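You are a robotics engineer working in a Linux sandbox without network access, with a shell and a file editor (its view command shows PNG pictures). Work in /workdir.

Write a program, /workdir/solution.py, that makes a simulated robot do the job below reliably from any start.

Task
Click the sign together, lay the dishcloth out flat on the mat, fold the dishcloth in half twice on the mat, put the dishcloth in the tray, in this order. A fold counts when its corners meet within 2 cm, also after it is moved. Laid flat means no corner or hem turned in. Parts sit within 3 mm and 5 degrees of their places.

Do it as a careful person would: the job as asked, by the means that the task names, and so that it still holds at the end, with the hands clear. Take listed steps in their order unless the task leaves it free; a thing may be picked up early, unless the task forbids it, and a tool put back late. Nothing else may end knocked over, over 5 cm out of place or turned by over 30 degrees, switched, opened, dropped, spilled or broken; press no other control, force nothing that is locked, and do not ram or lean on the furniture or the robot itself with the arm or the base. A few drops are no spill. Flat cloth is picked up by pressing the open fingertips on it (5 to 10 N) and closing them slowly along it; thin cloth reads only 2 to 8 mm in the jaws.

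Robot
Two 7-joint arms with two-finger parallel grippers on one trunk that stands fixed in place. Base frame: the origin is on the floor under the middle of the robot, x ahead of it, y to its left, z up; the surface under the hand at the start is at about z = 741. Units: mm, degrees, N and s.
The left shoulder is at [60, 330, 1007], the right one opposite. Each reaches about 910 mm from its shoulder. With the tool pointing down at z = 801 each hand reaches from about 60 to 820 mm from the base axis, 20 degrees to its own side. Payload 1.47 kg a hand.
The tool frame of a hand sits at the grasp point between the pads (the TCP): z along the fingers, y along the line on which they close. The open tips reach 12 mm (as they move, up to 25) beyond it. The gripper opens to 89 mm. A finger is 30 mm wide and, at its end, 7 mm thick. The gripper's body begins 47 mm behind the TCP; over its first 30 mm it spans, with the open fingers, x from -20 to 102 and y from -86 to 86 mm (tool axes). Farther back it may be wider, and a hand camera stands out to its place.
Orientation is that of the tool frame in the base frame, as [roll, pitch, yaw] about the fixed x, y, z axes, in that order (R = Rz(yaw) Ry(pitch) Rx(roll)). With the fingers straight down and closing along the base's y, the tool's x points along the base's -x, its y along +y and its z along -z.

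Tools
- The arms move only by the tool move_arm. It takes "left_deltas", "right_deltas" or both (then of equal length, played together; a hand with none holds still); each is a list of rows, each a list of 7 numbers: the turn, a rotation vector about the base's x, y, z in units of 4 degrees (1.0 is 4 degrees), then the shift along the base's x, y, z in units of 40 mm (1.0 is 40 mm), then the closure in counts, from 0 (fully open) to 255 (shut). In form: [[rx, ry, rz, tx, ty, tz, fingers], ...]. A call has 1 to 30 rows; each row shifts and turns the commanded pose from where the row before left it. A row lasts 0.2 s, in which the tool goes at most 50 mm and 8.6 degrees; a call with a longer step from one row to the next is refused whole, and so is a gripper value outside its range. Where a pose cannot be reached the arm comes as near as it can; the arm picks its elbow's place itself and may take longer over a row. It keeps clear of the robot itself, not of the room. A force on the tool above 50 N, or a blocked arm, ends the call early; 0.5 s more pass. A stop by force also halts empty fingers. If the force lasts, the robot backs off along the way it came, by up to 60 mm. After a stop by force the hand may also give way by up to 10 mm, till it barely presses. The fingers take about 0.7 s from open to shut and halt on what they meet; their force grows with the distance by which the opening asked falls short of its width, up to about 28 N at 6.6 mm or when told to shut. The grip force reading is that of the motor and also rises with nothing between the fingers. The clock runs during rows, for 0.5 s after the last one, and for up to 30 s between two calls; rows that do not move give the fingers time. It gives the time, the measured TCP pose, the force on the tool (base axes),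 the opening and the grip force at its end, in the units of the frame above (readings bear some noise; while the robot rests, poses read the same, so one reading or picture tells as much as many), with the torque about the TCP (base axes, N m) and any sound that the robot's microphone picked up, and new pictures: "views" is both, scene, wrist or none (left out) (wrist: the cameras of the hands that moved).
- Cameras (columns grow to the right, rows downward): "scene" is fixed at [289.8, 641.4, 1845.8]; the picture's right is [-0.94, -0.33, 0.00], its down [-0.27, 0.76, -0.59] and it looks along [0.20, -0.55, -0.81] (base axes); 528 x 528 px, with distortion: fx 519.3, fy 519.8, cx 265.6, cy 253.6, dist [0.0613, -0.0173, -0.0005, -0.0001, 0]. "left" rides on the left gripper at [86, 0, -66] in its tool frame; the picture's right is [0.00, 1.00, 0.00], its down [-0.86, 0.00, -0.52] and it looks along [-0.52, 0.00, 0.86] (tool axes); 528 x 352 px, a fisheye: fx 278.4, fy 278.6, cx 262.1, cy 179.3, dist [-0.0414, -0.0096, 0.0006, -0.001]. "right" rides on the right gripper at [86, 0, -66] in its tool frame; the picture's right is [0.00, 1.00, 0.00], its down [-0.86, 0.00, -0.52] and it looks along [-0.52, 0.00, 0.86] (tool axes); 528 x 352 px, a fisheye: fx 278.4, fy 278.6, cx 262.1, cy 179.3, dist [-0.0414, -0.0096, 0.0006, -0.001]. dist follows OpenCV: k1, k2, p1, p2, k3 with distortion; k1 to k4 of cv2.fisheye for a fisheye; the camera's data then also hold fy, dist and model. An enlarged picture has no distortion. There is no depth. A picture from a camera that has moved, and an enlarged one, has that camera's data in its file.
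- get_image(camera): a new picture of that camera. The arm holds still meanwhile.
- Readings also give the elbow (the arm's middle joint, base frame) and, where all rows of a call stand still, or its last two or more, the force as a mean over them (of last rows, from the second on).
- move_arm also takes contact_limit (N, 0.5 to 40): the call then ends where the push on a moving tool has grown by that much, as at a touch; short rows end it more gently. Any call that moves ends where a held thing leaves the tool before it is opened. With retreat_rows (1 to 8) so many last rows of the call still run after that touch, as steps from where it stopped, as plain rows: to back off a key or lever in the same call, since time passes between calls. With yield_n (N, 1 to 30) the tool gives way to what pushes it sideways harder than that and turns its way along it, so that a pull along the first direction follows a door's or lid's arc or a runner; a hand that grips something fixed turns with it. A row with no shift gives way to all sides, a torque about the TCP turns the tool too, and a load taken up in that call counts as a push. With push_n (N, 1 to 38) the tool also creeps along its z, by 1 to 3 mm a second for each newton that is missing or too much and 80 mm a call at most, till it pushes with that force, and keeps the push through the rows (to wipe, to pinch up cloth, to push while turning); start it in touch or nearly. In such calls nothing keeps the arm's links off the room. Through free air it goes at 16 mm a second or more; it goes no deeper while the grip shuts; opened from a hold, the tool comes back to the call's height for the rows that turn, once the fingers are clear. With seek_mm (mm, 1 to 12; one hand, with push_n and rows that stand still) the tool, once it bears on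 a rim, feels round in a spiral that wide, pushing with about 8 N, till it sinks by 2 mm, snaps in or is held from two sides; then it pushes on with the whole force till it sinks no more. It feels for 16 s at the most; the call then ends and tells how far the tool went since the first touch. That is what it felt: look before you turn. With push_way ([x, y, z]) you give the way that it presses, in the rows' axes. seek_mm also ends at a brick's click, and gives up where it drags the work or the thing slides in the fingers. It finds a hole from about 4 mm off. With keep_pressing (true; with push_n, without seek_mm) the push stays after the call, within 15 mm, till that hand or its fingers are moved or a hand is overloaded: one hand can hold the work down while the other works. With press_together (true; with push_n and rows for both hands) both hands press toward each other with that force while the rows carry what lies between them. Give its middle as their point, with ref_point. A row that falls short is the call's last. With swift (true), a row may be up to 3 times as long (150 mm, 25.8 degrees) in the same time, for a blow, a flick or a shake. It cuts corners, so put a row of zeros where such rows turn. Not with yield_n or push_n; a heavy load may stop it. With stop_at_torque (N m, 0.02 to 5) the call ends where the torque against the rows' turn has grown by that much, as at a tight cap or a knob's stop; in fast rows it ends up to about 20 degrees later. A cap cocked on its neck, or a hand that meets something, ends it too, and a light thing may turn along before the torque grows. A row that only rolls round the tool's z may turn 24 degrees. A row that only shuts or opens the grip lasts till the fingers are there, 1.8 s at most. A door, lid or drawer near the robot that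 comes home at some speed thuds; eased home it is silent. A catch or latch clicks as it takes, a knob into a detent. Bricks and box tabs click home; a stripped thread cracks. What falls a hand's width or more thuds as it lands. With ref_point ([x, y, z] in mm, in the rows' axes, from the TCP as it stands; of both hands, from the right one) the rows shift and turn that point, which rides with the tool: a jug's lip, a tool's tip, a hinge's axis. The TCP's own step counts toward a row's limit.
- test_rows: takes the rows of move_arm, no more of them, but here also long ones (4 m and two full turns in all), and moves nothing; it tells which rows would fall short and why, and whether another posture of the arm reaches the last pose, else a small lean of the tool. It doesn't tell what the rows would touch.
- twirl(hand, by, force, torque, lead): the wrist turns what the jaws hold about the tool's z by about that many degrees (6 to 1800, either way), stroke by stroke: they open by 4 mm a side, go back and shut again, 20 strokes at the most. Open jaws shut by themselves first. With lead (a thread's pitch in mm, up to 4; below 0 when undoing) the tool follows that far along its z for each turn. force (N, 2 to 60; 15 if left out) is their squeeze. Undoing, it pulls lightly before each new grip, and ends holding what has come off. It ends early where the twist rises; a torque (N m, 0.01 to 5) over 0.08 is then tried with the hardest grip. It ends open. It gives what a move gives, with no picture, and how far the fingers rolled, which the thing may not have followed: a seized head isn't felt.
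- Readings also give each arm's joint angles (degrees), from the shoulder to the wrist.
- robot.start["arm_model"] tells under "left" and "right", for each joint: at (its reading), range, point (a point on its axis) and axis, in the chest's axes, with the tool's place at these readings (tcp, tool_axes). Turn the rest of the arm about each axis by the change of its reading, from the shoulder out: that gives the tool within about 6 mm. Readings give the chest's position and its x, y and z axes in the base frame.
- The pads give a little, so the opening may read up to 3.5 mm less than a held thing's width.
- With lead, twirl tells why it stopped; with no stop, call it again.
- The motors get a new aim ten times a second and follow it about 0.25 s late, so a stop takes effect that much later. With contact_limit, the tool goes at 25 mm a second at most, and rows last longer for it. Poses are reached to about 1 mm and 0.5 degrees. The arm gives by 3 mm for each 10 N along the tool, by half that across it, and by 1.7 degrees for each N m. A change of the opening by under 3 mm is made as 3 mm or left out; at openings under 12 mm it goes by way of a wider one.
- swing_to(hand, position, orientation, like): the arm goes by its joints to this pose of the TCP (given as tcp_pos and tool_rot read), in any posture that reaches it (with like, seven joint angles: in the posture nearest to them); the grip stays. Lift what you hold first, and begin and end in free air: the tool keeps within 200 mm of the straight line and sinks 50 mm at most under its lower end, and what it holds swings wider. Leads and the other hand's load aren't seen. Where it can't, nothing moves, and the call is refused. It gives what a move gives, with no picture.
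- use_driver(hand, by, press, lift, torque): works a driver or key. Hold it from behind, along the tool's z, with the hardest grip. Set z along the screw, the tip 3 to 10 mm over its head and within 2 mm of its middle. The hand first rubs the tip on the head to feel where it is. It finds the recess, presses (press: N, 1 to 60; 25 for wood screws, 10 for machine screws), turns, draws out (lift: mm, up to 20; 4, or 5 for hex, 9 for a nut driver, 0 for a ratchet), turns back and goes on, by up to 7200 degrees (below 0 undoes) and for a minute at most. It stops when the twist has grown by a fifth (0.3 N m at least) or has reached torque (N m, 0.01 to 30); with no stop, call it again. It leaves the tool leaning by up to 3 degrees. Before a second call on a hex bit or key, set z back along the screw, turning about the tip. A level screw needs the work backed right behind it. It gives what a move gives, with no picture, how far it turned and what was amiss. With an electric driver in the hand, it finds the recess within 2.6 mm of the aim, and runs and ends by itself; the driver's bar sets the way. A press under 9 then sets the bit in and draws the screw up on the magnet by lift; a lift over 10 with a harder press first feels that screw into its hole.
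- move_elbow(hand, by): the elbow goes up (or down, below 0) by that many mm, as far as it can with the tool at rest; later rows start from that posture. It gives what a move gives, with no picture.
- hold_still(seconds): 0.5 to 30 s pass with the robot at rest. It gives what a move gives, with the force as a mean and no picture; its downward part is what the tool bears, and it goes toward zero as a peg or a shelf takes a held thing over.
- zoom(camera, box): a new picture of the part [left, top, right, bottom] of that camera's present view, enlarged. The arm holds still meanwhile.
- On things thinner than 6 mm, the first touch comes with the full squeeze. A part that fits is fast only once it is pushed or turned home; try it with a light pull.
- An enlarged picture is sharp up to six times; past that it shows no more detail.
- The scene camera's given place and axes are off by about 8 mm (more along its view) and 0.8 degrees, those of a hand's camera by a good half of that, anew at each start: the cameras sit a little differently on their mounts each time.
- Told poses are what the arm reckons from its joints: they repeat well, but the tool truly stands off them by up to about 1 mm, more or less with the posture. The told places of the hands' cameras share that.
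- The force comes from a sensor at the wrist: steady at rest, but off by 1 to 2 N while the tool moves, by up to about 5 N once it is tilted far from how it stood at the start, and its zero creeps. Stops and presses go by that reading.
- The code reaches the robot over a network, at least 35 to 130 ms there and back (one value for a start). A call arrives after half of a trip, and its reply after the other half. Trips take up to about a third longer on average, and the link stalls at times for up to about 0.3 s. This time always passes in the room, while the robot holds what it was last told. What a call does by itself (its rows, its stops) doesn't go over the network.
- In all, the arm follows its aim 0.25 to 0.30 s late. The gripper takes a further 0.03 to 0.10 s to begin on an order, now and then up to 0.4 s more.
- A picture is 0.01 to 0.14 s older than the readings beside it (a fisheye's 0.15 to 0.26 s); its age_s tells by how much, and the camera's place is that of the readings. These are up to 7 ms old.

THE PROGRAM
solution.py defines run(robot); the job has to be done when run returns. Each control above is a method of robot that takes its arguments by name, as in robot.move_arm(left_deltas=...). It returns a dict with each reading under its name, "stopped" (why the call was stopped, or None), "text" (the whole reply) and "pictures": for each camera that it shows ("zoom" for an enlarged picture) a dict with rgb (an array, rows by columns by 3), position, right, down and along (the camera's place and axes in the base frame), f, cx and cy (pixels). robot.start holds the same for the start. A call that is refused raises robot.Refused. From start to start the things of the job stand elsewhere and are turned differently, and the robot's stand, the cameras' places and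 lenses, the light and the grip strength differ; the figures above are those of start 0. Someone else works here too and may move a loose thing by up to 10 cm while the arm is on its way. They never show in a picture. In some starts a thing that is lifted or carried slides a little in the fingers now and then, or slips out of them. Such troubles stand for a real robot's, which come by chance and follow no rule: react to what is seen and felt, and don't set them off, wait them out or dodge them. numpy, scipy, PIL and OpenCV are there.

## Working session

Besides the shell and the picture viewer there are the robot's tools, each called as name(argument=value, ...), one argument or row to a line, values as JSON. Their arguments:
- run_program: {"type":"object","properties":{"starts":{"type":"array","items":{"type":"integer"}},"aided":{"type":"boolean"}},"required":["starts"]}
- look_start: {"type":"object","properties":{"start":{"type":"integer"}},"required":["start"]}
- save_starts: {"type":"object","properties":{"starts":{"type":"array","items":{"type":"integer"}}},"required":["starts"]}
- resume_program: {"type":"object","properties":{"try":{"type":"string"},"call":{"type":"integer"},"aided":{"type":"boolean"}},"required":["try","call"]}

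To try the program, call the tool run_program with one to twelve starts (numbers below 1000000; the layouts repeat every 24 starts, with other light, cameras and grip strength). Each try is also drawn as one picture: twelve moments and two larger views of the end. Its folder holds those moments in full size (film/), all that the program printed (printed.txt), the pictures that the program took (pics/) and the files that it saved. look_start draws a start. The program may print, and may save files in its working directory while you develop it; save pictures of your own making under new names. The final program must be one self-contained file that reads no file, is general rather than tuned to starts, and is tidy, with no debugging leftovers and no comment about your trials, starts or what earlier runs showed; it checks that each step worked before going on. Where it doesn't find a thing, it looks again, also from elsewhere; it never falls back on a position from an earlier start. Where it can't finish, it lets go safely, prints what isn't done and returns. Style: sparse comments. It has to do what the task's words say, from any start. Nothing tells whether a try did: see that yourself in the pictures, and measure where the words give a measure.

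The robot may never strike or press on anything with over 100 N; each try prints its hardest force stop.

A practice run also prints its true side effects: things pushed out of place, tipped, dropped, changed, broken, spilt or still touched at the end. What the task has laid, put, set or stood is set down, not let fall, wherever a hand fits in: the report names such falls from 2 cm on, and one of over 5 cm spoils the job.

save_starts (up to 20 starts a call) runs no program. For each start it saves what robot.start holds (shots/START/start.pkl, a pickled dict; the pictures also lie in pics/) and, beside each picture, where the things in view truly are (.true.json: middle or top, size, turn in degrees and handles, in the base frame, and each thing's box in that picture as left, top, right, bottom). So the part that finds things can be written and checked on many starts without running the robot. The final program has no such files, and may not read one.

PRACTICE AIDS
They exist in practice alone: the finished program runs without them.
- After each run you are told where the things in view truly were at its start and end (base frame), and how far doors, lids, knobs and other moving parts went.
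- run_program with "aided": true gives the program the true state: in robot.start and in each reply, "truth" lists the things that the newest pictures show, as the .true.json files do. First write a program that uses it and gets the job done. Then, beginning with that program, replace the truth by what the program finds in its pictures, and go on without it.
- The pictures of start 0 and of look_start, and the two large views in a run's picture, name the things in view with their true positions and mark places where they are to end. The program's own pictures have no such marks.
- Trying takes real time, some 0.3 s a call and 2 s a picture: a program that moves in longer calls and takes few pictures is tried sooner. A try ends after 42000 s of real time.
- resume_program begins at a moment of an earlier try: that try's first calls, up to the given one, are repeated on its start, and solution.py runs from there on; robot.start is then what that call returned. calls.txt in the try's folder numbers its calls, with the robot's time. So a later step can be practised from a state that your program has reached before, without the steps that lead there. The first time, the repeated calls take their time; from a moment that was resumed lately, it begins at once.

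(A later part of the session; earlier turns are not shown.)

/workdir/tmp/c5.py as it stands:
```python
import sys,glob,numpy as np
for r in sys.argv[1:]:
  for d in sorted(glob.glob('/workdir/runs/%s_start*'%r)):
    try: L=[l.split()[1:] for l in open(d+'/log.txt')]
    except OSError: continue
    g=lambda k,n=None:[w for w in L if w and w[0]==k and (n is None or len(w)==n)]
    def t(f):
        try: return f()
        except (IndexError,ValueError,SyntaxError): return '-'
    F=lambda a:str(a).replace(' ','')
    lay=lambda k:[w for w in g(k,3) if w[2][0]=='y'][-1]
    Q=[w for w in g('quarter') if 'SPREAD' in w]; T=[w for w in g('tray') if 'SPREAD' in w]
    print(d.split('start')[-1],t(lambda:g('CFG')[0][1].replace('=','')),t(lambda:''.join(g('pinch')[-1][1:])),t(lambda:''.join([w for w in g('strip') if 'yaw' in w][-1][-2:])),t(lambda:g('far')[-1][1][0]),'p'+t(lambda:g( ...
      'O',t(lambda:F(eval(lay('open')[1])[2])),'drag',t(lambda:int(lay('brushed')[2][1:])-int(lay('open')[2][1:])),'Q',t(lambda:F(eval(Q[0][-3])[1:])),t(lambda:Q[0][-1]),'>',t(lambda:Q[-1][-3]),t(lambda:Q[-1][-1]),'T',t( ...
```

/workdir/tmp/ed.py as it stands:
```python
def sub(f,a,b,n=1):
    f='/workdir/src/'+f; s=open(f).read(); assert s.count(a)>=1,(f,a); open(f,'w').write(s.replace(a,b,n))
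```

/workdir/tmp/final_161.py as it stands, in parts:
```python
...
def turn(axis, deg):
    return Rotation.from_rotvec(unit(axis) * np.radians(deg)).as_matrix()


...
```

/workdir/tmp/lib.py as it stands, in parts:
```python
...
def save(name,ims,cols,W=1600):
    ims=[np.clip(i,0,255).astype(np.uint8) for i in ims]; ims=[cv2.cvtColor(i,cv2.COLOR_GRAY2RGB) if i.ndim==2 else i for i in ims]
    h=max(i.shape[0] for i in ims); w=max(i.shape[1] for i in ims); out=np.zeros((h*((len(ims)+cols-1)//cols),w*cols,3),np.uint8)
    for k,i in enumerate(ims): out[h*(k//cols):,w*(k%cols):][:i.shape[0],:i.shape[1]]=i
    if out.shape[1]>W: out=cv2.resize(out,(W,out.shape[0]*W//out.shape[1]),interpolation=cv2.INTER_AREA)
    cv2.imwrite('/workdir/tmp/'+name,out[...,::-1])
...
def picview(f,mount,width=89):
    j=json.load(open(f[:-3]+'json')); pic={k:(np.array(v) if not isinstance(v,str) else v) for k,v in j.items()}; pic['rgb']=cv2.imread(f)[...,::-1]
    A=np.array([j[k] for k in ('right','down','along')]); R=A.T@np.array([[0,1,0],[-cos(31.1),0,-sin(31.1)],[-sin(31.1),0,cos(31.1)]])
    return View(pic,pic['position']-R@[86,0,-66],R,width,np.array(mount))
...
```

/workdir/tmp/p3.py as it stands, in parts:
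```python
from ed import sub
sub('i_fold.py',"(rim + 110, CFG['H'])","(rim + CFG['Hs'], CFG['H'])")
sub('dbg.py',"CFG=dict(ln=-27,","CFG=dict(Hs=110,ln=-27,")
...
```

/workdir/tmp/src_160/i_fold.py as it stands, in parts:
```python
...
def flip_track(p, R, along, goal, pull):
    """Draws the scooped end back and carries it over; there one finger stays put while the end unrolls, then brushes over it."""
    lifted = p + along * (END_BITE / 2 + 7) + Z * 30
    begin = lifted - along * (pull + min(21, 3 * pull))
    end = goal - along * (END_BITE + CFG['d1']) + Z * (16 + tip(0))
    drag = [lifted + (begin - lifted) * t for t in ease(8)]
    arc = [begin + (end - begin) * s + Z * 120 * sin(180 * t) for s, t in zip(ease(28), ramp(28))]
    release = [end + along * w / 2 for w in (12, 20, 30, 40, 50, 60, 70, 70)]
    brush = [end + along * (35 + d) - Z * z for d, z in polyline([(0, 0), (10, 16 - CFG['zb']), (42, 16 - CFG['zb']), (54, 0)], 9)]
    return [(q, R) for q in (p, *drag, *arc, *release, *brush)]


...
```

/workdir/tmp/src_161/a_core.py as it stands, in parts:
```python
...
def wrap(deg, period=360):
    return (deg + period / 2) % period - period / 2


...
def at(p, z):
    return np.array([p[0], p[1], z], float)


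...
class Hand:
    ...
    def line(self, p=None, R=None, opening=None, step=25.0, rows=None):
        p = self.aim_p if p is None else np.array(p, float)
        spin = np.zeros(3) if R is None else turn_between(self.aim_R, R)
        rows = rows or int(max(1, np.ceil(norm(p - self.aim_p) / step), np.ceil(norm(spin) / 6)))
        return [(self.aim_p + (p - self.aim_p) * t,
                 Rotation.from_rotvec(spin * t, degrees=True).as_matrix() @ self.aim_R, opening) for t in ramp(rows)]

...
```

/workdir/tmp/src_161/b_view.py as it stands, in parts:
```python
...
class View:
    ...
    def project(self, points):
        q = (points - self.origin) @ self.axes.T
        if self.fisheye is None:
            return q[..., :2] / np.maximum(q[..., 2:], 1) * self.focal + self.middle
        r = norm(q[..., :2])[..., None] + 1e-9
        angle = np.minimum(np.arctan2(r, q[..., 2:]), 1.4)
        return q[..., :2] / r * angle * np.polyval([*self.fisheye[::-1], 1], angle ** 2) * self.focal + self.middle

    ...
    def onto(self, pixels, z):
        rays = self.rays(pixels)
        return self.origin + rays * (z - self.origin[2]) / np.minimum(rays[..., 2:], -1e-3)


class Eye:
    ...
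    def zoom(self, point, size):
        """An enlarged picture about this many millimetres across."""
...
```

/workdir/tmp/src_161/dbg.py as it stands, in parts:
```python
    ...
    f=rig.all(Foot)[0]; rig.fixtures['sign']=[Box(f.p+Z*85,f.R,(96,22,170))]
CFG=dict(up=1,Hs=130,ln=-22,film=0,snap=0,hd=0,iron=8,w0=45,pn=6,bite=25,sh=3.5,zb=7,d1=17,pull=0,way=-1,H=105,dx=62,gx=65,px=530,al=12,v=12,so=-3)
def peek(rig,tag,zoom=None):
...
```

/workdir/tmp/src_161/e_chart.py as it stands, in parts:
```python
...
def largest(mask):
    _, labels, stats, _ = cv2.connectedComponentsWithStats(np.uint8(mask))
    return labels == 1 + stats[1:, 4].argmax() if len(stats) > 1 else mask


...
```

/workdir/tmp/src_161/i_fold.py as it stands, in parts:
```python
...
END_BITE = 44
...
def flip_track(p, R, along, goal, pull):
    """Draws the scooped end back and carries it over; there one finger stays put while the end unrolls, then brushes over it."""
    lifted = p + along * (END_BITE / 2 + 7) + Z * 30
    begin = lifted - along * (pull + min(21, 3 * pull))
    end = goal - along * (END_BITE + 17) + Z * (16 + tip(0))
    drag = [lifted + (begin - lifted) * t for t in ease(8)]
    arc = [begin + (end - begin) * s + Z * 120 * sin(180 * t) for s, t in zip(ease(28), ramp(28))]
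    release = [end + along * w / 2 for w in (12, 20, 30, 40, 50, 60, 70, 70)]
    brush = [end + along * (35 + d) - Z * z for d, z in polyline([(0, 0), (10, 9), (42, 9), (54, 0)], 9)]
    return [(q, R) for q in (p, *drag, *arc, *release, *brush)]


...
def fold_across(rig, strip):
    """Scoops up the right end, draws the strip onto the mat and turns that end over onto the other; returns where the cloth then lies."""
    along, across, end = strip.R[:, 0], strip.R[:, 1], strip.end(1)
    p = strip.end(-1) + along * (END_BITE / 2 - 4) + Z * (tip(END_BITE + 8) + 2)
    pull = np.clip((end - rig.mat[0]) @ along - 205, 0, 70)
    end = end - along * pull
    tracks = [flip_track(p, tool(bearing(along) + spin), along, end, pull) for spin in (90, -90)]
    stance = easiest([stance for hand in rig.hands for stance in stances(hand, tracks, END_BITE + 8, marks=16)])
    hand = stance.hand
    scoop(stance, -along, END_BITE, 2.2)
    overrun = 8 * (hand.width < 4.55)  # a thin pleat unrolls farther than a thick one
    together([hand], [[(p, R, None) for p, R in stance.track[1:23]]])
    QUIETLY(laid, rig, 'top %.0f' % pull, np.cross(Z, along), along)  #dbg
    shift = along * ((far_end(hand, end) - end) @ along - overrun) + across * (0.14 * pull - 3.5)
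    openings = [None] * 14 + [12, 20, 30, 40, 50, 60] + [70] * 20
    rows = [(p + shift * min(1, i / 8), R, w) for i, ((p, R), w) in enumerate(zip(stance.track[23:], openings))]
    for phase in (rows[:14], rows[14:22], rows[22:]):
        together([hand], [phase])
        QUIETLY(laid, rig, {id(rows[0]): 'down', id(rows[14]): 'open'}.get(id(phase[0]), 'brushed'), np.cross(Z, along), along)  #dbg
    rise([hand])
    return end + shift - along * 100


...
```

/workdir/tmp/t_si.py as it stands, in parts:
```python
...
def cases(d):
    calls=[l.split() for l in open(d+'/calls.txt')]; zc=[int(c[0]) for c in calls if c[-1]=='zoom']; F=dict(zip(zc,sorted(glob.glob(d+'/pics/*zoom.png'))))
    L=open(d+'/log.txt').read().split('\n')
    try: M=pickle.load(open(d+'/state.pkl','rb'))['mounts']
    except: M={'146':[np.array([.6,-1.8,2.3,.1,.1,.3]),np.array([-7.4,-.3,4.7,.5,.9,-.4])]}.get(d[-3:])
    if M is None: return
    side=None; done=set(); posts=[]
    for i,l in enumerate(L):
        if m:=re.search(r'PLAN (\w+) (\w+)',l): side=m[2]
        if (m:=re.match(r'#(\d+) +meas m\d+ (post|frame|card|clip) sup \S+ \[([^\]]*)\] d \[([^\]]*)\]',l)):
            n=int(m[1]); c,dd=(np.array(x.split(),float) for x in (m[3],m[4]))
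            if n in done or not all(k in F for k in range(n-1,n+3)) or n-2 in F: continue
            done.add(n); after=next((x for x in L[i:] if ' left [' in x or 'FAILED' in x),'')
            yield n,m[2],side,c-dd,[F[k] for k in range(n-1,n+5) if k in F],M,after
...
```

```bash
cd /workdir/tmp && python3 - <<'P'
from ed import sub
f='i_fold.py'
sub(f,"(END_BITE + 17)","(END_BITE + CFG['d1'])")
sub(f,"rows = [(p + shift * min(1, i / 8), R, w) for","rows = [(p + shift * min(1, i / 8), turn(Z, CFG['ps'] * min(1, i / 8)) @ R, w) for")
sub('dbg.py',"CFG=dict(up=1,","CFG=dict(ps=0,up=1,")
P
cd .. && cat > dev/cfgs.txt <<'E'
72 d1=11
73 d1=11
74 d1=11
75 d1=11
76 d1=8
77 d1=8
78 d1=12,ps=-12
79 d1=12,ps=-12
80 d1=12,ps=-12
82 d1=12,ps=-22
85 d1=12,ps=-22
86 d1=12,ps=-22
E
./mk.sh e69
```

```text
(no output)
```

run_program(
  starts=[72,73,74,75,76,77,78,79,80,82,85,86],
  aided=true,
)

```text
start 72: the program ran to its end; ended at 281 s after 150 calls; force stops 0; side effects: none; picture: runs/162_start72/film.png
truly, at the start (base frame, mm): card frame middle [678.0, -317.0, 769.0], turned -164.0 degrees; offer card middle [693.0, 149.0, 778.0], turned -87.0 degrees; header clip middle [689.0, 272.0, 755.0], turned 82.0 degrees; sign post middle [685.0, -209.0, 749.0], turned 176.0 degrees; sign post middle [670.0, -111.0, 749.0], turned 98.0 degrees; dishcloth middle [458.0, 253.0, 739.0], its own corners [[316.0, 462.0, 741.0], [273.0, 199.0, 674.0], [592.0, 52.0, 742.0], [691.0, 315.0, 741.0]], 100% lying open; mat top [490.0, -100.0, 741.0], turned -90.0 degrees; show tray top [545.0, -543.0, 744.0], turned -80.0 degrees
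truly, at the end (base frame, mm): card frame middle [678.0, -317.0, 769.0], turned -164.0 degrees; offer card middle [693.0, 149.0, 778.0], turned -87.0 degrees; header clip middle [689.0, 272.0, 755.0], turned 82.0 degrees; sign post middle [685.0, -211.0, 749.0], turned -94.0 degrees; sign post middle [670.0, -111.0, 749.0], turned 98.0 degrees; dishcloth middle [564.0, -529.0, 750.0], its own corners [[619.0, -431.0, 755.0], [605.0, -425.0, 760.0], [610.0, -422.0, 759.0], [612.0, -426.0, 752.0]], 27% lying open; mat top [490.0, -100.0, 741.0], turned -90.0 degrees; show tray top [545.0, -543.0, 744.0], turned -80.0 degrees; tray middle [545.0, -543.0, 771.0], turned -80.0 degrees

start 73: the program ran to its end; ended at 329 s after 178 calls; force stops 0; side effects: none; picture: runs/162_start73/film.png
truly, at the start (base frame, mm): card frame middle [697.0, -111.0, 769.0], turned 155.0 degrees; offer card middle [720.0, 269.0, 778.0], turned -76.0 degrees; header clip middle [720.0, 394.0, 755.0], turned -136.0 degrees; sign post middle [685.0, 221.0, 750.0], turned -93.0 degrees; sign post middle [765.0, 160.0, 749.0], turned -97.0 degrees; dishcloth middle [477.0, 346.0, 741.0], its own corners [[274.0, 496.0, 736.0], [271.0, 214.0, 738.0], [672.0, 204.0, 741.0], [676.0, 479.0, 741.0]], 100% lying open; mat top [490.0, 0.0, 741.0], turned -90.0 degrees; show tray top [533.0, -393.0, 744.0], turned -91.0 degrees; card block middle [718.0, 269.0, 750.0], turned -76.0 degrees; tray middle [533.0, -393.0, 771.0], turned -91.0 degrees; sign foot middle [715.0, 100.0, 752.0], turned -90.0 degrees
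truly, at the end (base frame, mm): card frame middle [697.0, -111.0, 769.0], turned 155.0 degrees; offer card middle [720.0, 269.0, 778.0], turned -75.0 degrees; header clip middle [720.0, 394.0, 755.0], turned -136.0 degrees; sign post middle [635.0, 337.0, 749.0], turned 98.0 degrees; sign post middle [765.0, 160.0, 749.0], turned -97.0 degrees; dishcloth middle [491.0, -381.0, 749.0], its own corners [[556.0, -289.0, 760.0], [555.0, -287.0, 756.0], [557.0, -285.0, 755.0], [558.0, -288.0, 750.0]], 27% lying open; mat top [490.0, 0.0, 741.0], turned -90.0 degrees; show tray top [533.0, -393.0, 744.0], turned -91.0 degrees; tray middle [533.0, -393.0, 771.0], turned -91.0 degrees

start 74: the program ran to its end; ended at 275 s after 150 calls; force stops 0; side effects: none; picture: runs/162_start74/film.png
truly, at the start (base frame, mm): card frame middle [746.0, -218.0, 768.0], turned 42.0 degrees; offer card middle [724.0, 163.0, 778.0], turned -62.0 degrees; header clip middle [749.0, 254.0, 755.0], turned -138.0 degrees; sign post middle [667.0, -189.0, 749.0], turned -68.0 degrees; dishcloth middle [449.0, 237.0, 739.0], its own corners [[273.0, 397.0, 711.0], [276.0, 119.0, 690.0], [634.0, 90.0, 742.0], [655.0, 361.0, 741.0]], 95% lying open; mat top [490.0, -100.0, 741.0], turned -90.0 degrees; show tray top [610.0, -449.0, 744.0], turned -94.0 degrees; card block middle [723.0, 162.0, 750.0], turned -62.0 degrees; sign foot middle [715.0, 0.0, 752.0], turned -90.0 degrees
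truly, at the end (base frame, mm): card frame middle [746.0, -218.0, 768.0], turned 42.0 degrees; offer card middle [724.0, 163.0, 778.0], turned -62.0 degrees; header clip middle [749.0, 254.0, 755.0], turned -138.0 degrees; sign post middle [616.0, 198.0, 749.0], turned 124.0 degrees; sign post middle [667.0, -189.0, 749.0], turned -68.0 degrees; dishcloth middle [537.0, -432.0, 751.0], its own corners [[592.0, -338.0, 769.0], [586.0, -335.0, 765.0], [588.0, -334.0, 764.0], [590.0, -337.0, 758.0]], 26% lying open; mat top [490.0, -100.0, 741.0], turned -90.0 degrees; show tray top [610.0, -449.0, 744.0], turned -94.0 degrees; tray middle [610.0, -449.0, 771.0], turned -94.0 degrees

start 75: the program ran to its end; ended at 302 s after 162 calls; force stops 0; side effects: none; picture: runs/162_start75/film.png
truly, at the start (base frame, mm): card frame middle [620.0, -316.0, 769.0], turned -156.0 degrees; offer card middle [679.0, 106.0, 778.0], turned -88.0 degrees; header clip middle [637.0, 122.0, 755.0], turned -90.0 degrees; sign post middle [657.0, -143.0, 749.0], turned 165.0 degrees; sign post middle [663.0, -226.0, 749.0], turned -94.0 degrees; dishcloth middle [408.0, 213.0, 740.0], its own corners [[218.0, 345.0, 702.0], [217.0, 64.0, 725.0], [614.0, 87.0, 741.0], [593.0, 368.0, 741.0]], 100% lying open; mat top [440.0, -150.0, 741.0], turned -90.0 degrees; show tray top [544.0, -545.0, 744.0], turned -101.0 degrees; card block middle [677.0, 106.0, 750.0], turned -88.0 degrees; sign foot middle [665.0, -50.0, 752.0], turned -90.0 degrees; leaflet middle [838.0, -18.0, 873.0], turned -98.0 degrees
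truly, at the end (base frame, mm): card frame middle [620.0, -316.0, 769.0], turned -156.0 degrees; offer card middle [679.0, 106.0, 778.0], turned -88.0 degrees; header clip middle [637.0, 122.0, 755.0], turned -90.0 degrees; sign post middle [657.0, -143.0, 749.0], turned 165.0 degrees; sign post middle [663.0, -226.0, 749.0], turned -94.0 degrees; dishcloth middle [476.0, -517.0, 751.0], its own corners [[544.0, -430.0, 766.0], [538.0, -429.0, 765.0], [545.0, -429.0, 764.0], [548.0, -433.0, 758.0]], 26% lying open; mat top [440.0, -150.0, 741.0], turned -90.0 degrees; show tray top [544.0, -545.0, 744.0], turned -101.0 degrees; tray middle [544.0, -545.0, 771.0], turned -101.0 degrees

start 76: the program ran to its end; ended at 319 s after 173 calls; force stops 0; side effects: none; picture: runs/162_start76/film.png
truly, at the start (base frame, mm): card frame middle [619.0, -209.0, 769.0], turned 18.0 degrees; offer card middle [644.0, 78.0, 778.0], turned -92.0 degrees; header clip middle [706.0, 148.0, 755.0], turned 96.0 degrees; sign post middle [659.0, -328.0, 749.0], turned 115.0 degrees; sign post middle [742.0, -320.0, 749.0], turned -153.0 degrees; dishcloth middle [402.0, 270.0, 739.0], its own corners [[249.0, 472.0, 741.0], [223.0, 204.0, 671.0], [547.0, 77.0, 742.0], [631.0, 345.0, 741.0]], 100% lying open; mat top [440.0, -150.0, 741.0], turned -90.0 degrees; show tray top [490.0, -585.0, 744.0], turned -92.0 degrees
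truly, at the end (base frame, mm): card frame middle [619.0, -209.0, 769.0], turned 18.0 degrees; offer card middle [644.0, 78.0, 778.0], turned -92.0 degrees; header clip middle [706.0, 148.0, 755.0], turned 96.0 degrees; sign post middle [659.0, -328.0, 749.0], turned 115.0 degrees; sign post middle [742.0, -320.0, 749.0], turned -153.0 degrees; dishcloth middle [435.0, -568.0, 750.0], its own corners [[542.0, -512.0, 746.0], [515.0, -477.0, 755.0], [504.0, -483.0, 746.0], [505.0, -488.0, 745.0]], 29% lying open; mat top [440.0, -150.0, 741.0], turned -90.0 degrees; show tray top [490.0, -585.0, 744.0], turned -92.0 degrees; tray middle [490.0, -585.0, 771.0], turned -92.0 degrees

start 77: the program ran to its end; ended at 268 s after 151 calls; force stops 0; side effects: none; picture: runs/162_start77/film.png
truly, at the start (base frame, mm): card frame middle [683.0, -55.0, 768.0], turned -178.0 degrees; offer card middle [697.0, 162.0, 778.0], turned -103.0 degrees; header clip middle [634.0, 251.0, 755.0], turned 95.0 degrees; sign post middle [738.0, -223.0, 749.0], turned 125.0 degrees; sign post middle [677.0, -166.0, 749.0], turned -86.0 degrees; dishcloth middle [400.0, 307.0, 739.0], its own corners [[221.0, 406.0, 675.0], [227.0, 132.0, 738.0], [622.0, 213.0, 741.0], [561.0, 488.0, 741.0]], 100% lying open; mat top [440.0, -50.0, 741.0], turned -90.0 degrees; show tray top [524.0, -487.0, 744.0], turned -81.0 degrees; sign foot middle [665.0, 50.0, 752.0], turned -90.0 degrees; card block middle [696.0, 162.0, 750.0], turned -103.0 degrees; tray middle [524.0, -487.0, 771.0], turned -81.0 degrees
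truly, at the end (base frame, mm): card frame middle [683.0, -55.0, 768.0], turned -178.0 degrees; offer card middle [697.0, 162.0, 778.0], turned -103.0 degrees; header clip middle [634.0, 251.0, 755.0], turned 95.0 degrees; sign post middle [738.0, -223.0, 749.0], turned 125.0 degrees; sign post middle [677.0, -166.0, 749.0], turned -86.0 degrees; dishcloth middle [514.0, -471.0, 750.0], its own corners [[572.0, -373.0, 756.0], [556.0, -373.0, 761.0], [555.0, -367.0, 767.0], [558.0, -369.0, 761.0]], 27% lying open; mat top [440.0, -50.0, 741.0], turned -90.0 degrees; show tray top [524.0, -487.0, 744.0], turned -81.0 degrees; tray middle [524.0, -487.0, 771.0], turned -81.0 degrees

start 78: the program ran to its end; ended at 293 s after 159 calls; force stops 0; side effects: none; picture: runs/162_start78/film.png
truly, at the start (base frame, mm): card frame middle [730.0, -184.0, 768.0], turned 11.0 degrees; offer card middle [705.0, 273.0, 778.0], turned -88.0 degrees; header clip middle [632.0, 271.0, 755.0], turned 58.0 degrees; sign post middle [732.0, 163.0, 749.0], turned -108.0 degrees; sign post middle [698.0, 32.0, 749.0], turned -12.0 degrees; dishcloth middle [421.0, 375.0, 740.0], its own corners [[241.0, 553.0, 741.0], [213.0, 275.0, 709.0], [593.0, 205.0, 742.0], [638.0, 483.0, 741.0]], 100% lying open; mat top [440.0, 50.0, 741.0], turned -90.0 degrees; show tray top [475.0, -394.0, 744.0], turned -90.0 degrees; tray middle [475.0, -394.0, 771.0], turned -90.0 degrees; sign foot middle [665.0, 150.0, 752.0], turned -90.0 degrees; card block middle [703.0, 273.0, 750.0], turned -88.0 degrees
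truly, at the end (base frame, mm): card frame middle [730.0, -184.0, 768.0], turned 11.0 degrees; offer card middle [705.0, 273.0, 778.0], turned -88.0 degrees; header clip middle [632.0, 271.0, 755.0], turned 58.0 degrees; sign post middle [732.0, 163.0, 749.0], turned -108.0 degrees; sign post middle [698.0, 32.0, 749.0], turned -12.0 degrees; dishcloth middle [443.0, -389.0, 749.0], its own corners [[524.0, -297.0, 748.0], [527.0, -302.0, 747.0], [517.0, -308.0, 747.0], [517.0, -315.0, 745.0]], 27% lying open; mat top [440.0, 50.0, 741.0], turned -90.0 degrees; show tray top [475.0, -394.0, 744.0], turned -90.0 degrees; tray middle [475.0, -394.0, 771.0], turned -90.0 degrees

start 79: the program ran to its end; ended at 296 s after 158 calls; force stops 0; side effects: none; picture: runs/162_start79/film.png
truly, at the start (base frame, mm): card frame middle [712.0, -244.0, 768.0], turned 175.0 degrees; offer card middle [581.0, 219.0, 778.0], turned -60.0 degrees; header clip middle [592.0, 334.0, 755.0], turned -137.0 degrees; sign post middle [651.0, -147.0, 749.0], turned -98.0 degrees; sign post middle [597.0, -94.0, 749.0], turned 95.0 degrees; dishcloth middle [361.0, 337.0, 739.0], its own corners [[212.0, 542.0, 741.0], [173.0, 276.0, 679.0], [502.0, 141.0, 742.0], [592.0, 407.0, 741.0]], 100% lying open; mat top [390.0, -50.0, 741.0], turned -90.0 degrees; show tray top [499.0, -434.0, 744.0], turned -95.0 degrees; card block middle [579.0, 218.0, 750.0], turned -60.0 degrees; sign foot middle [615.0, 50.0, 752.0], turned -90.0 degrees; leaflet middle [812.0, 90.0, 873.0], turned -90.0 degrees
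truly, at the end (base frame, mm): card frame middle [712.0, -244.0, 768.0], turned 175.0 degrees; offer card middle [581.0, 219.0, 778.0], turned -60.0 degrees; header clip middle [584.0, 335.0, 755.0], turned -145.0 degrees; sign post middle [651.0, -147.0, 749.0], turned -98.0 degrees; sign post middle [597.0, -94.0, 749.0], turned 95.0 degrees; dishcloth middle [427.0, -418.0, 750.0], its own corners [[489.0, -330.0, 763.0], [481.0, -321.0, 762.0], [483.0, -321.0, 761.0], [485.0, -323.0, 757.0]], 27% lying open; mat top [390.0, -50.0, 741.0], turned -90.0 degrees; show tray top [499.0, -434.0, 744.0], turned -95.0 degrees; tray middle [499.0, -434.0, 771.0], turned -95.0 degrees

start 80: the program ran to its end; ended at 370 s after 198 calls; force stops 0; side effects: none; picture: runs/162_start80/film.png
truly, at the start (base frame, mm): card frame middle [684.0, -127.0, 768.0], turned -114.0 degrees; offer card middle [679.0, 257.0, 778.0], turned -88.0 degrees; header clip middle [702.0, 403.0, 755.0], turned 6.0 degrees; sign post middle [610.0, 261.0, 749.0], turned -27.0 degrees; sign post middle [803.0, -183.0, 749.0], turned 130.0 degrees; dishcloth middle [409.0, 314.0, 740.0], its own corners [[273.0, 526.0, 741.0], [222.0, 265.0, 677.0], [545.0, 121.0, 742.0], [633.0, 347.0, 741.0]], 97% lying open; mat top [440.0, 0.0, 741.0], turned -90.0 degrees; show tray top [522.0, -421.0, 744.0], turned -87.0 degrees; card block middle [677.0, 256.0, 750.0], turned -88.0 degrees; sign foot middle [665.0, 100.0, 752.0], turned -90.0 degrees; tray middle [522.0, -421.0, 771.0], turned -87.0 degrees
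truly, at the end (base frame, mm): card frame middle [684.0, -127.0, 768.0], turned -114.0 degrees; offer card middle [679.0, 257.0, 778.0], turned -88.0 degrees; header clip middle [702.0, 403.0, 755.0], turned 6.0 degrees; sign post middle [610.0, 261.0, 749.0], turned -27.0 degrees; sign post middle [803.0, -183.0, 749.0], turned 130.0 degrees; dishcloth middle [467.0, -413.0, 751.0], its own corners [[527.0, -315.0, 760.0], [526.0, -315.0, 752.0], [527.0, -314.0, 750.0], [529.0, -320.0, 745.0]], 25% lying open; mat top [440.0, 0.0, 741.0], turned -90.0 degrees; show tray top [522.0, -421.0, 744.0], turned -87.0 degrees; tray middle [522.0, -421.0, 771.0], turned -87.0 degrees

start 82: the program ran to its end; ended at 281 s after 157 calls; force stops 0; side effects: none; picture: runs/162_start82/film.png
truly, at the start (base frame, mm): card frame middle [700.0, -240.0, 768.0], turned -79.0 degrees; offer card middle [743.0, 162.0, 778.0], turned -100.0 degrees; header clip middle [721.0, 269.0, 755.0], turned -3.0 degrees; sign post middle [676.0, -98.0, 750.0], turned -20.0 degrees; sign post middle [767.0, -70.0, 749.0], turned 109.0 degrees; dishcloth middle [461.0, 312.0, 740.0], its own corners [[267.0, 431.0, 698.0], [274.0, 153.0, 736.0], [673.0, 198.0, 741.0], [637.0, 477.0, 741.0]], 100% lying open; mat top [490.0, -50.0, 741.0], turned -90.0 degrees; show tray top [592.0, -472.0, 744.0], turned -91.0 degrees; sign foot middle [715.0, 50.0, 752.0], turned -90.0 degrees
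truly, at the end (base frame, mm): card frame middle [700.0, -240.0, 768.0], turned -79.0 degrees; offer card middle [743.0, 162.0, 778.0], turned -100.0 degrees; header clip middle [721.0, 269.0, 755.0], turned -3.0 degrees; sign post middle [676.0, -98.0, 750.0], turned -20.0 degrees; sign post middle [767.0, -70.0, 749.0], turned 109.0 degrees; dishcloth middle [514.0, -458.0, 751.0], its own corners [[575.0, -359.0, 764.0], [567.0, -358.0, 765.0], [566.0, -361.0, 760.0], [569.0, -366.0, 749.0]], 25% lying open; mat top [490.0, -50.0, 741.0], turned -90.0 degrees; show tray top [592.0, -472.0, 744.0], turned -91.0 degrees; tray middle [592.0, -472.0, 771.0], turned -91.0 degrees

start 85: the program ran to its end; ended at 292 s after 155 calls; force stops 0; side effects: none; picture: runs/162_start85/film.png
truly, at the start (base frame, mm): card frame middle [709.0, -202.0, 768.0], turned -128.0 degrees; offer card middle [615.0, 223.0, 778.0], turned -64.0 degrees; header clip middle [547.0, 405.0, 755.0], turned 57.0 degrees; sign post middle [599.0, -66.0, 775.0], turned -109.0 degrees; sign post middle [591.0, -142.0, 749.0], turned -141.0 degrees; dishcloth middle [373.0, 349.0, 742.0], its own corners [[222.0, 549.0, 741.0], [165.0, 282.0, 697.0], [521.0, 160.0, 742.0], [585.0, 426.0, 751.0]], 100% lying open; mat top [390.0, -50.0, 741.0], turned -90.0 degrees; show tray top [501.0, -437.0, 744.0], turned -84.0 degrees; card block middle [613.0, 223.0, 750.0], turned -64.0 degrees; sign foot middle [615.0, 50.0, 752.0], turned -90.0 degrees; tray middle [501.0, -437.0, 771.0], turned -84.0 degrees; leaflet middle [774.0, 87.0, 873.0], turned -91.0 degrees
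truly, at the end (base frame, mm): card frame middle [709.0, -202.0, 768.0], turned -128.0 degrees; offer card middle [615.0, 223.0, 778.0], turned -64.0 degrees; header clip middle [547.0, 405.0, 755.0], turned 57.0 degrees; sign post middle [599.0, -66.0, 775.0], turned -109.0 degrees; sign post middle [591.0, -142.0, 749.0], turned -141.0 degrees; dishcloth middle [438.0, -431.0, 750.0], its own corners [[486.0, -329.0, 760.0], [485.0, -330.0, 758.0], [492.0, -328.0, 757.0], [496.0, -331.0, 750.0]], 27% lying open; mat top [390.0, -50.0, 741.0], turned -90.0 degrees; show tray top [501.0, -437.0, 744.0], turned -84.0 degrees; tray middle [501.0, -437.0, 771.0], turned -84.0 degrees

start 86: the program ran to its end; ended at 310 s after 172 calls; force stops 0; side effects: none; picture: runs/162_start86/film.png
truly, at the start (base frame, mm): card frame middle [751.0, -263.0, 768.0], turned -141.0 degrees; offer card middle [763.0, 161.0, 778.0], turned -71.0 degrees; header clip middle [779.0, 326.0, 755.0], turned -79.0 degrees; sign post middle [690.0, 205.0, 749.0], turned -34.0 degrees; sign post middle [721.0, -60.0, 749.0], turned 54.0 degrees; dishcloth middle [510.0, 308.0, 739.0], its own corners [[378.0, 523.0, 741.0], [322.0, 264.0, 675.0], [637.0, 106.0, 742.0], [741.0, 358.0, 741.0]], 100% lying open; mat top [540.0, -50.0, 741.0], turned -90.0 degrees; show tray top [629.0, -493.0, 744.0], turned -84.0 degrees
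truly, at the end (base frame, mm): card frame middle [751.0, -263.0, 768.0], turned -141.0 degrees; offer card middle [763.0, 161.0, 778.0], turned -71.0 degrees; header clip middle [781.0, 326.0, 755.0], turned -81.0 degrees; sign post middle [697.0, 202.0, 749.0], turned -37.0 degrees; sign post middle [721.0, -60.0, 749.0], turned 54.0 degrees; dishcloth middle [557.0, -486.0, 750.0], its own corners [[612.0, -387.0, 760.0], [607.0, -384.0, 759.0], [608.0, -385.0, 757.0], [613.0, -389.0, 749.0]], 27% lying open; mat top [540.0, -50.0, 741.0], turned -90.0 degrees; show tray top [629.0, -493.0, 744.0], turned -84.0 degrees; tray middle [629.0, -493.0, 771.0], turned -84.0 degrees
```

```bash
cd /workdir && python3 tmp/c5.py 162 | cut -c1-230; cd tmp; cat > rect2.py <<'P'
from lib import *
import sys
run=sys.argv[1]; which=[int(k) for k in sys.argv[2].split(',')]; ims=[]
for k in which:
  for d in sorted(glob.glob('/workdir/runs/%s_start*'%run)):
    f=sorted(glob.glob(d+'/pics/*zoom.png'))[k]
    v=picview(f,np.zeros(6)); r,g,b=np.log(cv2.GaussianBlur(v.rgb,(0,0),1)+4).transpose(2,0,1); red=(r-g)>np.percentile(r-g,10)+0.4
    m=largest(cv2.morphologyEx(np.uint8(red),cv2.MORPH_CLOSE,np.ones((75,75))))
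    P=v.onto(np.argwhere(m)[:,::-1],752); c=P.mean(0); S=2.0
    (_,_,a)=cv2.minAreaRect(np.float32(P[::7,:2])); a=wrap(a,90); A=turn(Z,a)
    us,vs=np.meshgrid(95-np.arange(190*S)/S,125-np.arange(64*S)/S,indexing='ij')
    Q=np.dstack([us,vs,us*0])@A.T+at(c,755 if k==-1 else 748)
    im=cv2.remap(v.rgb,np.float32(v.project(Q)),None,cv2.INTER_CUBIC).clip(0,255); im=(255*(im/255)**.75).astype(np.uint8).copy()
    cv2.line(im,(5,372),(5+int(20*S),372),(0,0,255),3); cv2.putText(im,d.split('start')[-1],(5,20),0,.7,(255,0,255),2); ims.append(im)
save('a.png',ims,12,1536)
P
rm -f a.png; python3 rect2.py 162 -2,-1
```

```text
72 d111 [2.4,2.4] [1,-3][6,-4] r p0 sc 8/6 3/3 O [15,-7,13] drag 6 Q [[9,5,1],[16,2,9]] 20 > [[1,-3,-2],[9,5,1],[12,1,8]] 16 T [[-1,-4,-7],[6,-2,1],[-7,-11,-4]] 16 m0.92
73 d111 [2.5,2.5] [0,-7][5,-7] l p19 sc 6/6 3/3 O [6,-4,17] drag 25 Q [[1,4,2],[7,1,15]] 19 > [[-1,-7,-1],[1,4,2],[1,-1,12]] 14 T [[-1,-3,-5],[2,-2,1],[1,-4,5]] 10 m0.89
74 d111 [3.7,2.8] [0,-4][5,-6] r p62 sc 6/6 4/4 O [4,-10,19] drag 15 Q [[3,4,0],[6,1,14]] 18 > [[0,-5,-2],[2,3,0],[-1,-1,12]] 15 T [[-1,-3,-6],[2,-1,1],[-3,-5,5]] 11 m0.87
75 d111 [2.3,2.3] [-2,-4][4,-7] r p24 sc 8/6 4/4 O [8,-3,16] drag 2 Q [[4,3,2],[12,12,9]] 23 > [[-2,-4,-1],[3,3,2],[1,6,8]] 14 T [[-3,-4,-6],[7,0,1],[1,-1,2]] 13 m0.91
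76 d18 [2.3,2.3] [-1,-1][5,-5] r p3 sc 9/9 8/8 O [10,10,14] drag 0 Q [[0,16,0],[8,13,4]] 18 > [[-1,-1,-1],[1,16,0],[1,9,3]] 17 T [[-2,-5,-1],[-10,8,9],[-42,-22,0]] 48 m0.96
77 d18 [2.4,3.1] [-1,-5][1,-7] r p0 sc 8/6 5/3 O [6,-7,16] drag 5 Q [[1,-1,2],[7,7,8]] 17 > [[0,-4,-1],[1,-1,2],[0,2,8]] 11 T [[-3,-2,-6],[0,-6,-6],[-16,-9,-11]] 21 m0.92
78 d112,ps-12 [2.4,2.4] [0,-5][4,-7] l p0 sc 6/5 8/6 O [11,8,9] drag 18 Q [[-4,12,0],[11,23,2]] 30 > [[0,-5,-1],[-4,12,0],[7,21,2]] 27 T [[-1,-7,-2],[-9,7,0],[-6,12,1]] 20 m0.92
79 d112,ps-12 [2.4,2.4] [-2,-2][6,-5] r p24 sc 9/7 3/3 O [8,-7,19] drag 0 Q [[3,2,1],[9,-4,16]] 19 > [[-2,-2,-1],[3,2,1],[5,-2,13]] 16 T [[-2,-2,-4],[2,0,1],[-5,-9,2]] 12 m0.89
80 d112,ps-12 [2.4,2.4] [-1,-5][4,-7] r p0 sc 8/6 3/3 O [4,-8,19] drag 0 Q [[1,1,2],[4,-4,13]] 15 > [[0,-5,-1],[1,1,2],[3,-2,11]] 13 T [[-2,-6,-5],[1,-1,2],[0,-1,10]] 16 m0.81
82 d112,ps-22 [2.4,2.4] [0,-4][4,-6] r p0 sc 8/6 6/3 O [6,0,14] drag 4 Q [[0,6,1],[6,12,10]] 20 > [[0,-5,-1],[1,6,2],[-4,5,9]] 15 T [[-3,-5,-11],[-1,3,5],[-9,1,4]] 18 m0.84
85 d112,ps-22 [4.8,2.3] [-3,-7][6,-10] r p15 sc 8/7 3/3 O [8,-3,15] drag 0 Q [[1,1,2],[7,3,9]] 16 > [[-3,-7,0],[1,1,2],[2,1,8]] 12 T [[-4,-4,-7],[7,-1,1],[6,0,3]] 14 m0.90
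86 d112,ps-22 [2.5,2.5] [-2,-5][4,-7] r p0 sc 8/6 4/3 O [1,1,13] drag 3 Q [[-4,3,1],[1,5,9]] 15 > [[-2,-6,-1],[-4,4,1],[-4,2,9]] 13 T [[-5,-5,-8],[1,1,2],[-4,-2,3]] 13 m0.89
```

View /workdir/tmp/a.png

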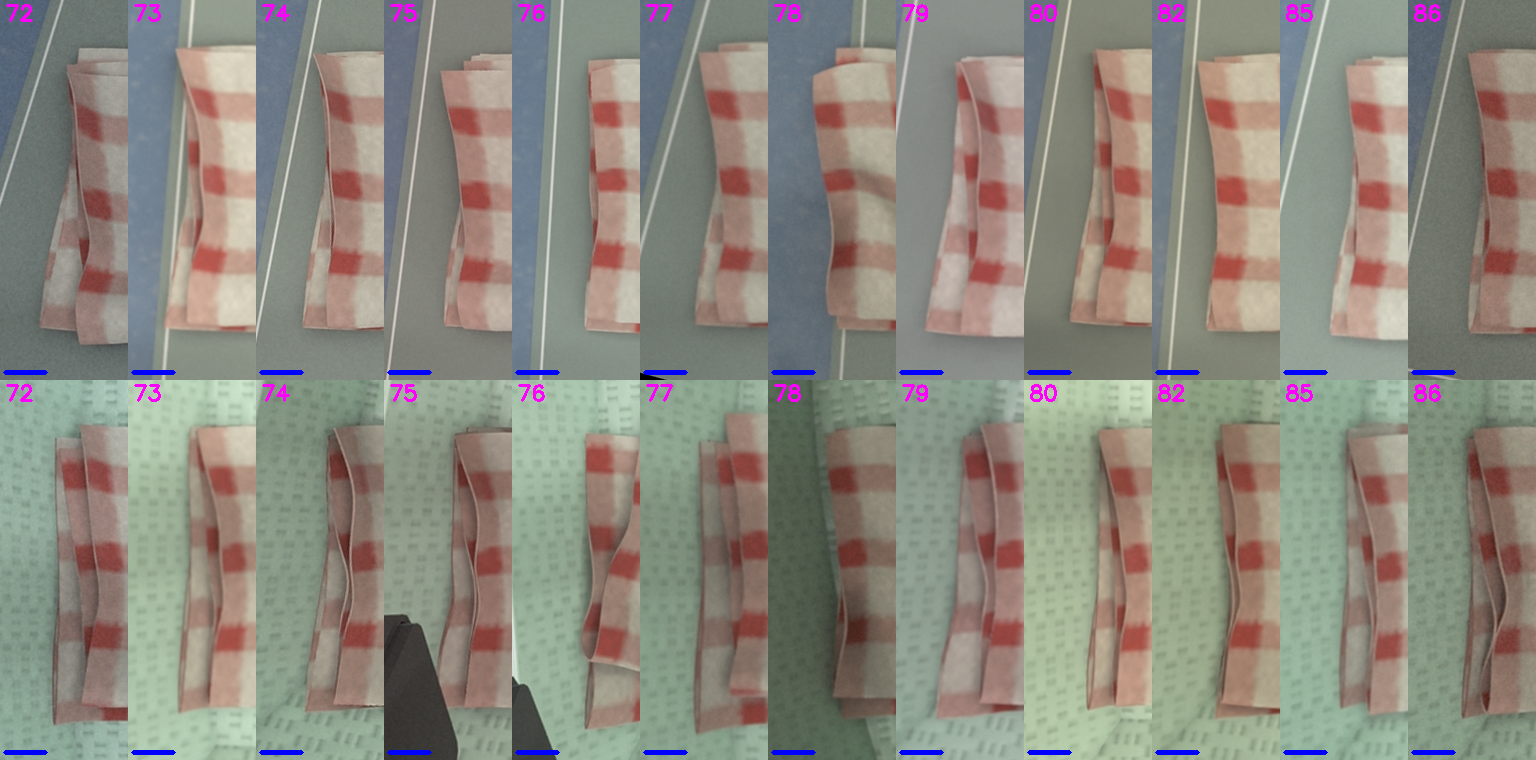

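```bash
cd /workdir/tmp && python3 - <<'P'
from ed import sub
f='i_fold.py'
sub(f,"turn(Z, CFG['ps'] * min(1, i / 8)) @ R, w) for","R, w) for")
sub(f,"    return [(q, R) for q in (p, *drag, *arc, *release, *brush)]","    return [(q, turn(Z, CFG['ps'] * np.clip((i - 23) / 8, 0, 1)) @ R) for i, q in enumerate((p, *drag, *arc, *release, *brush))]")
P
cd .. && cat > dev/cfgs.txt <<'E'
72 d1=13,ps=-22
73 d1=13,ps=-22
76 d1=13,ps=-22
78 d1=13,ps=-22
79 d1=13,ps=-22
83 d1=13,ps=-22
77 d1=14,ps=-32
89 d1=14,ps=-32
90 d1=14,ps=-32
91 d1=14,ps=-32
94 d1=14,ps=-32
95 d1=14,ps=-32
E
./mk.sh e69
```

```text
(no output)
```

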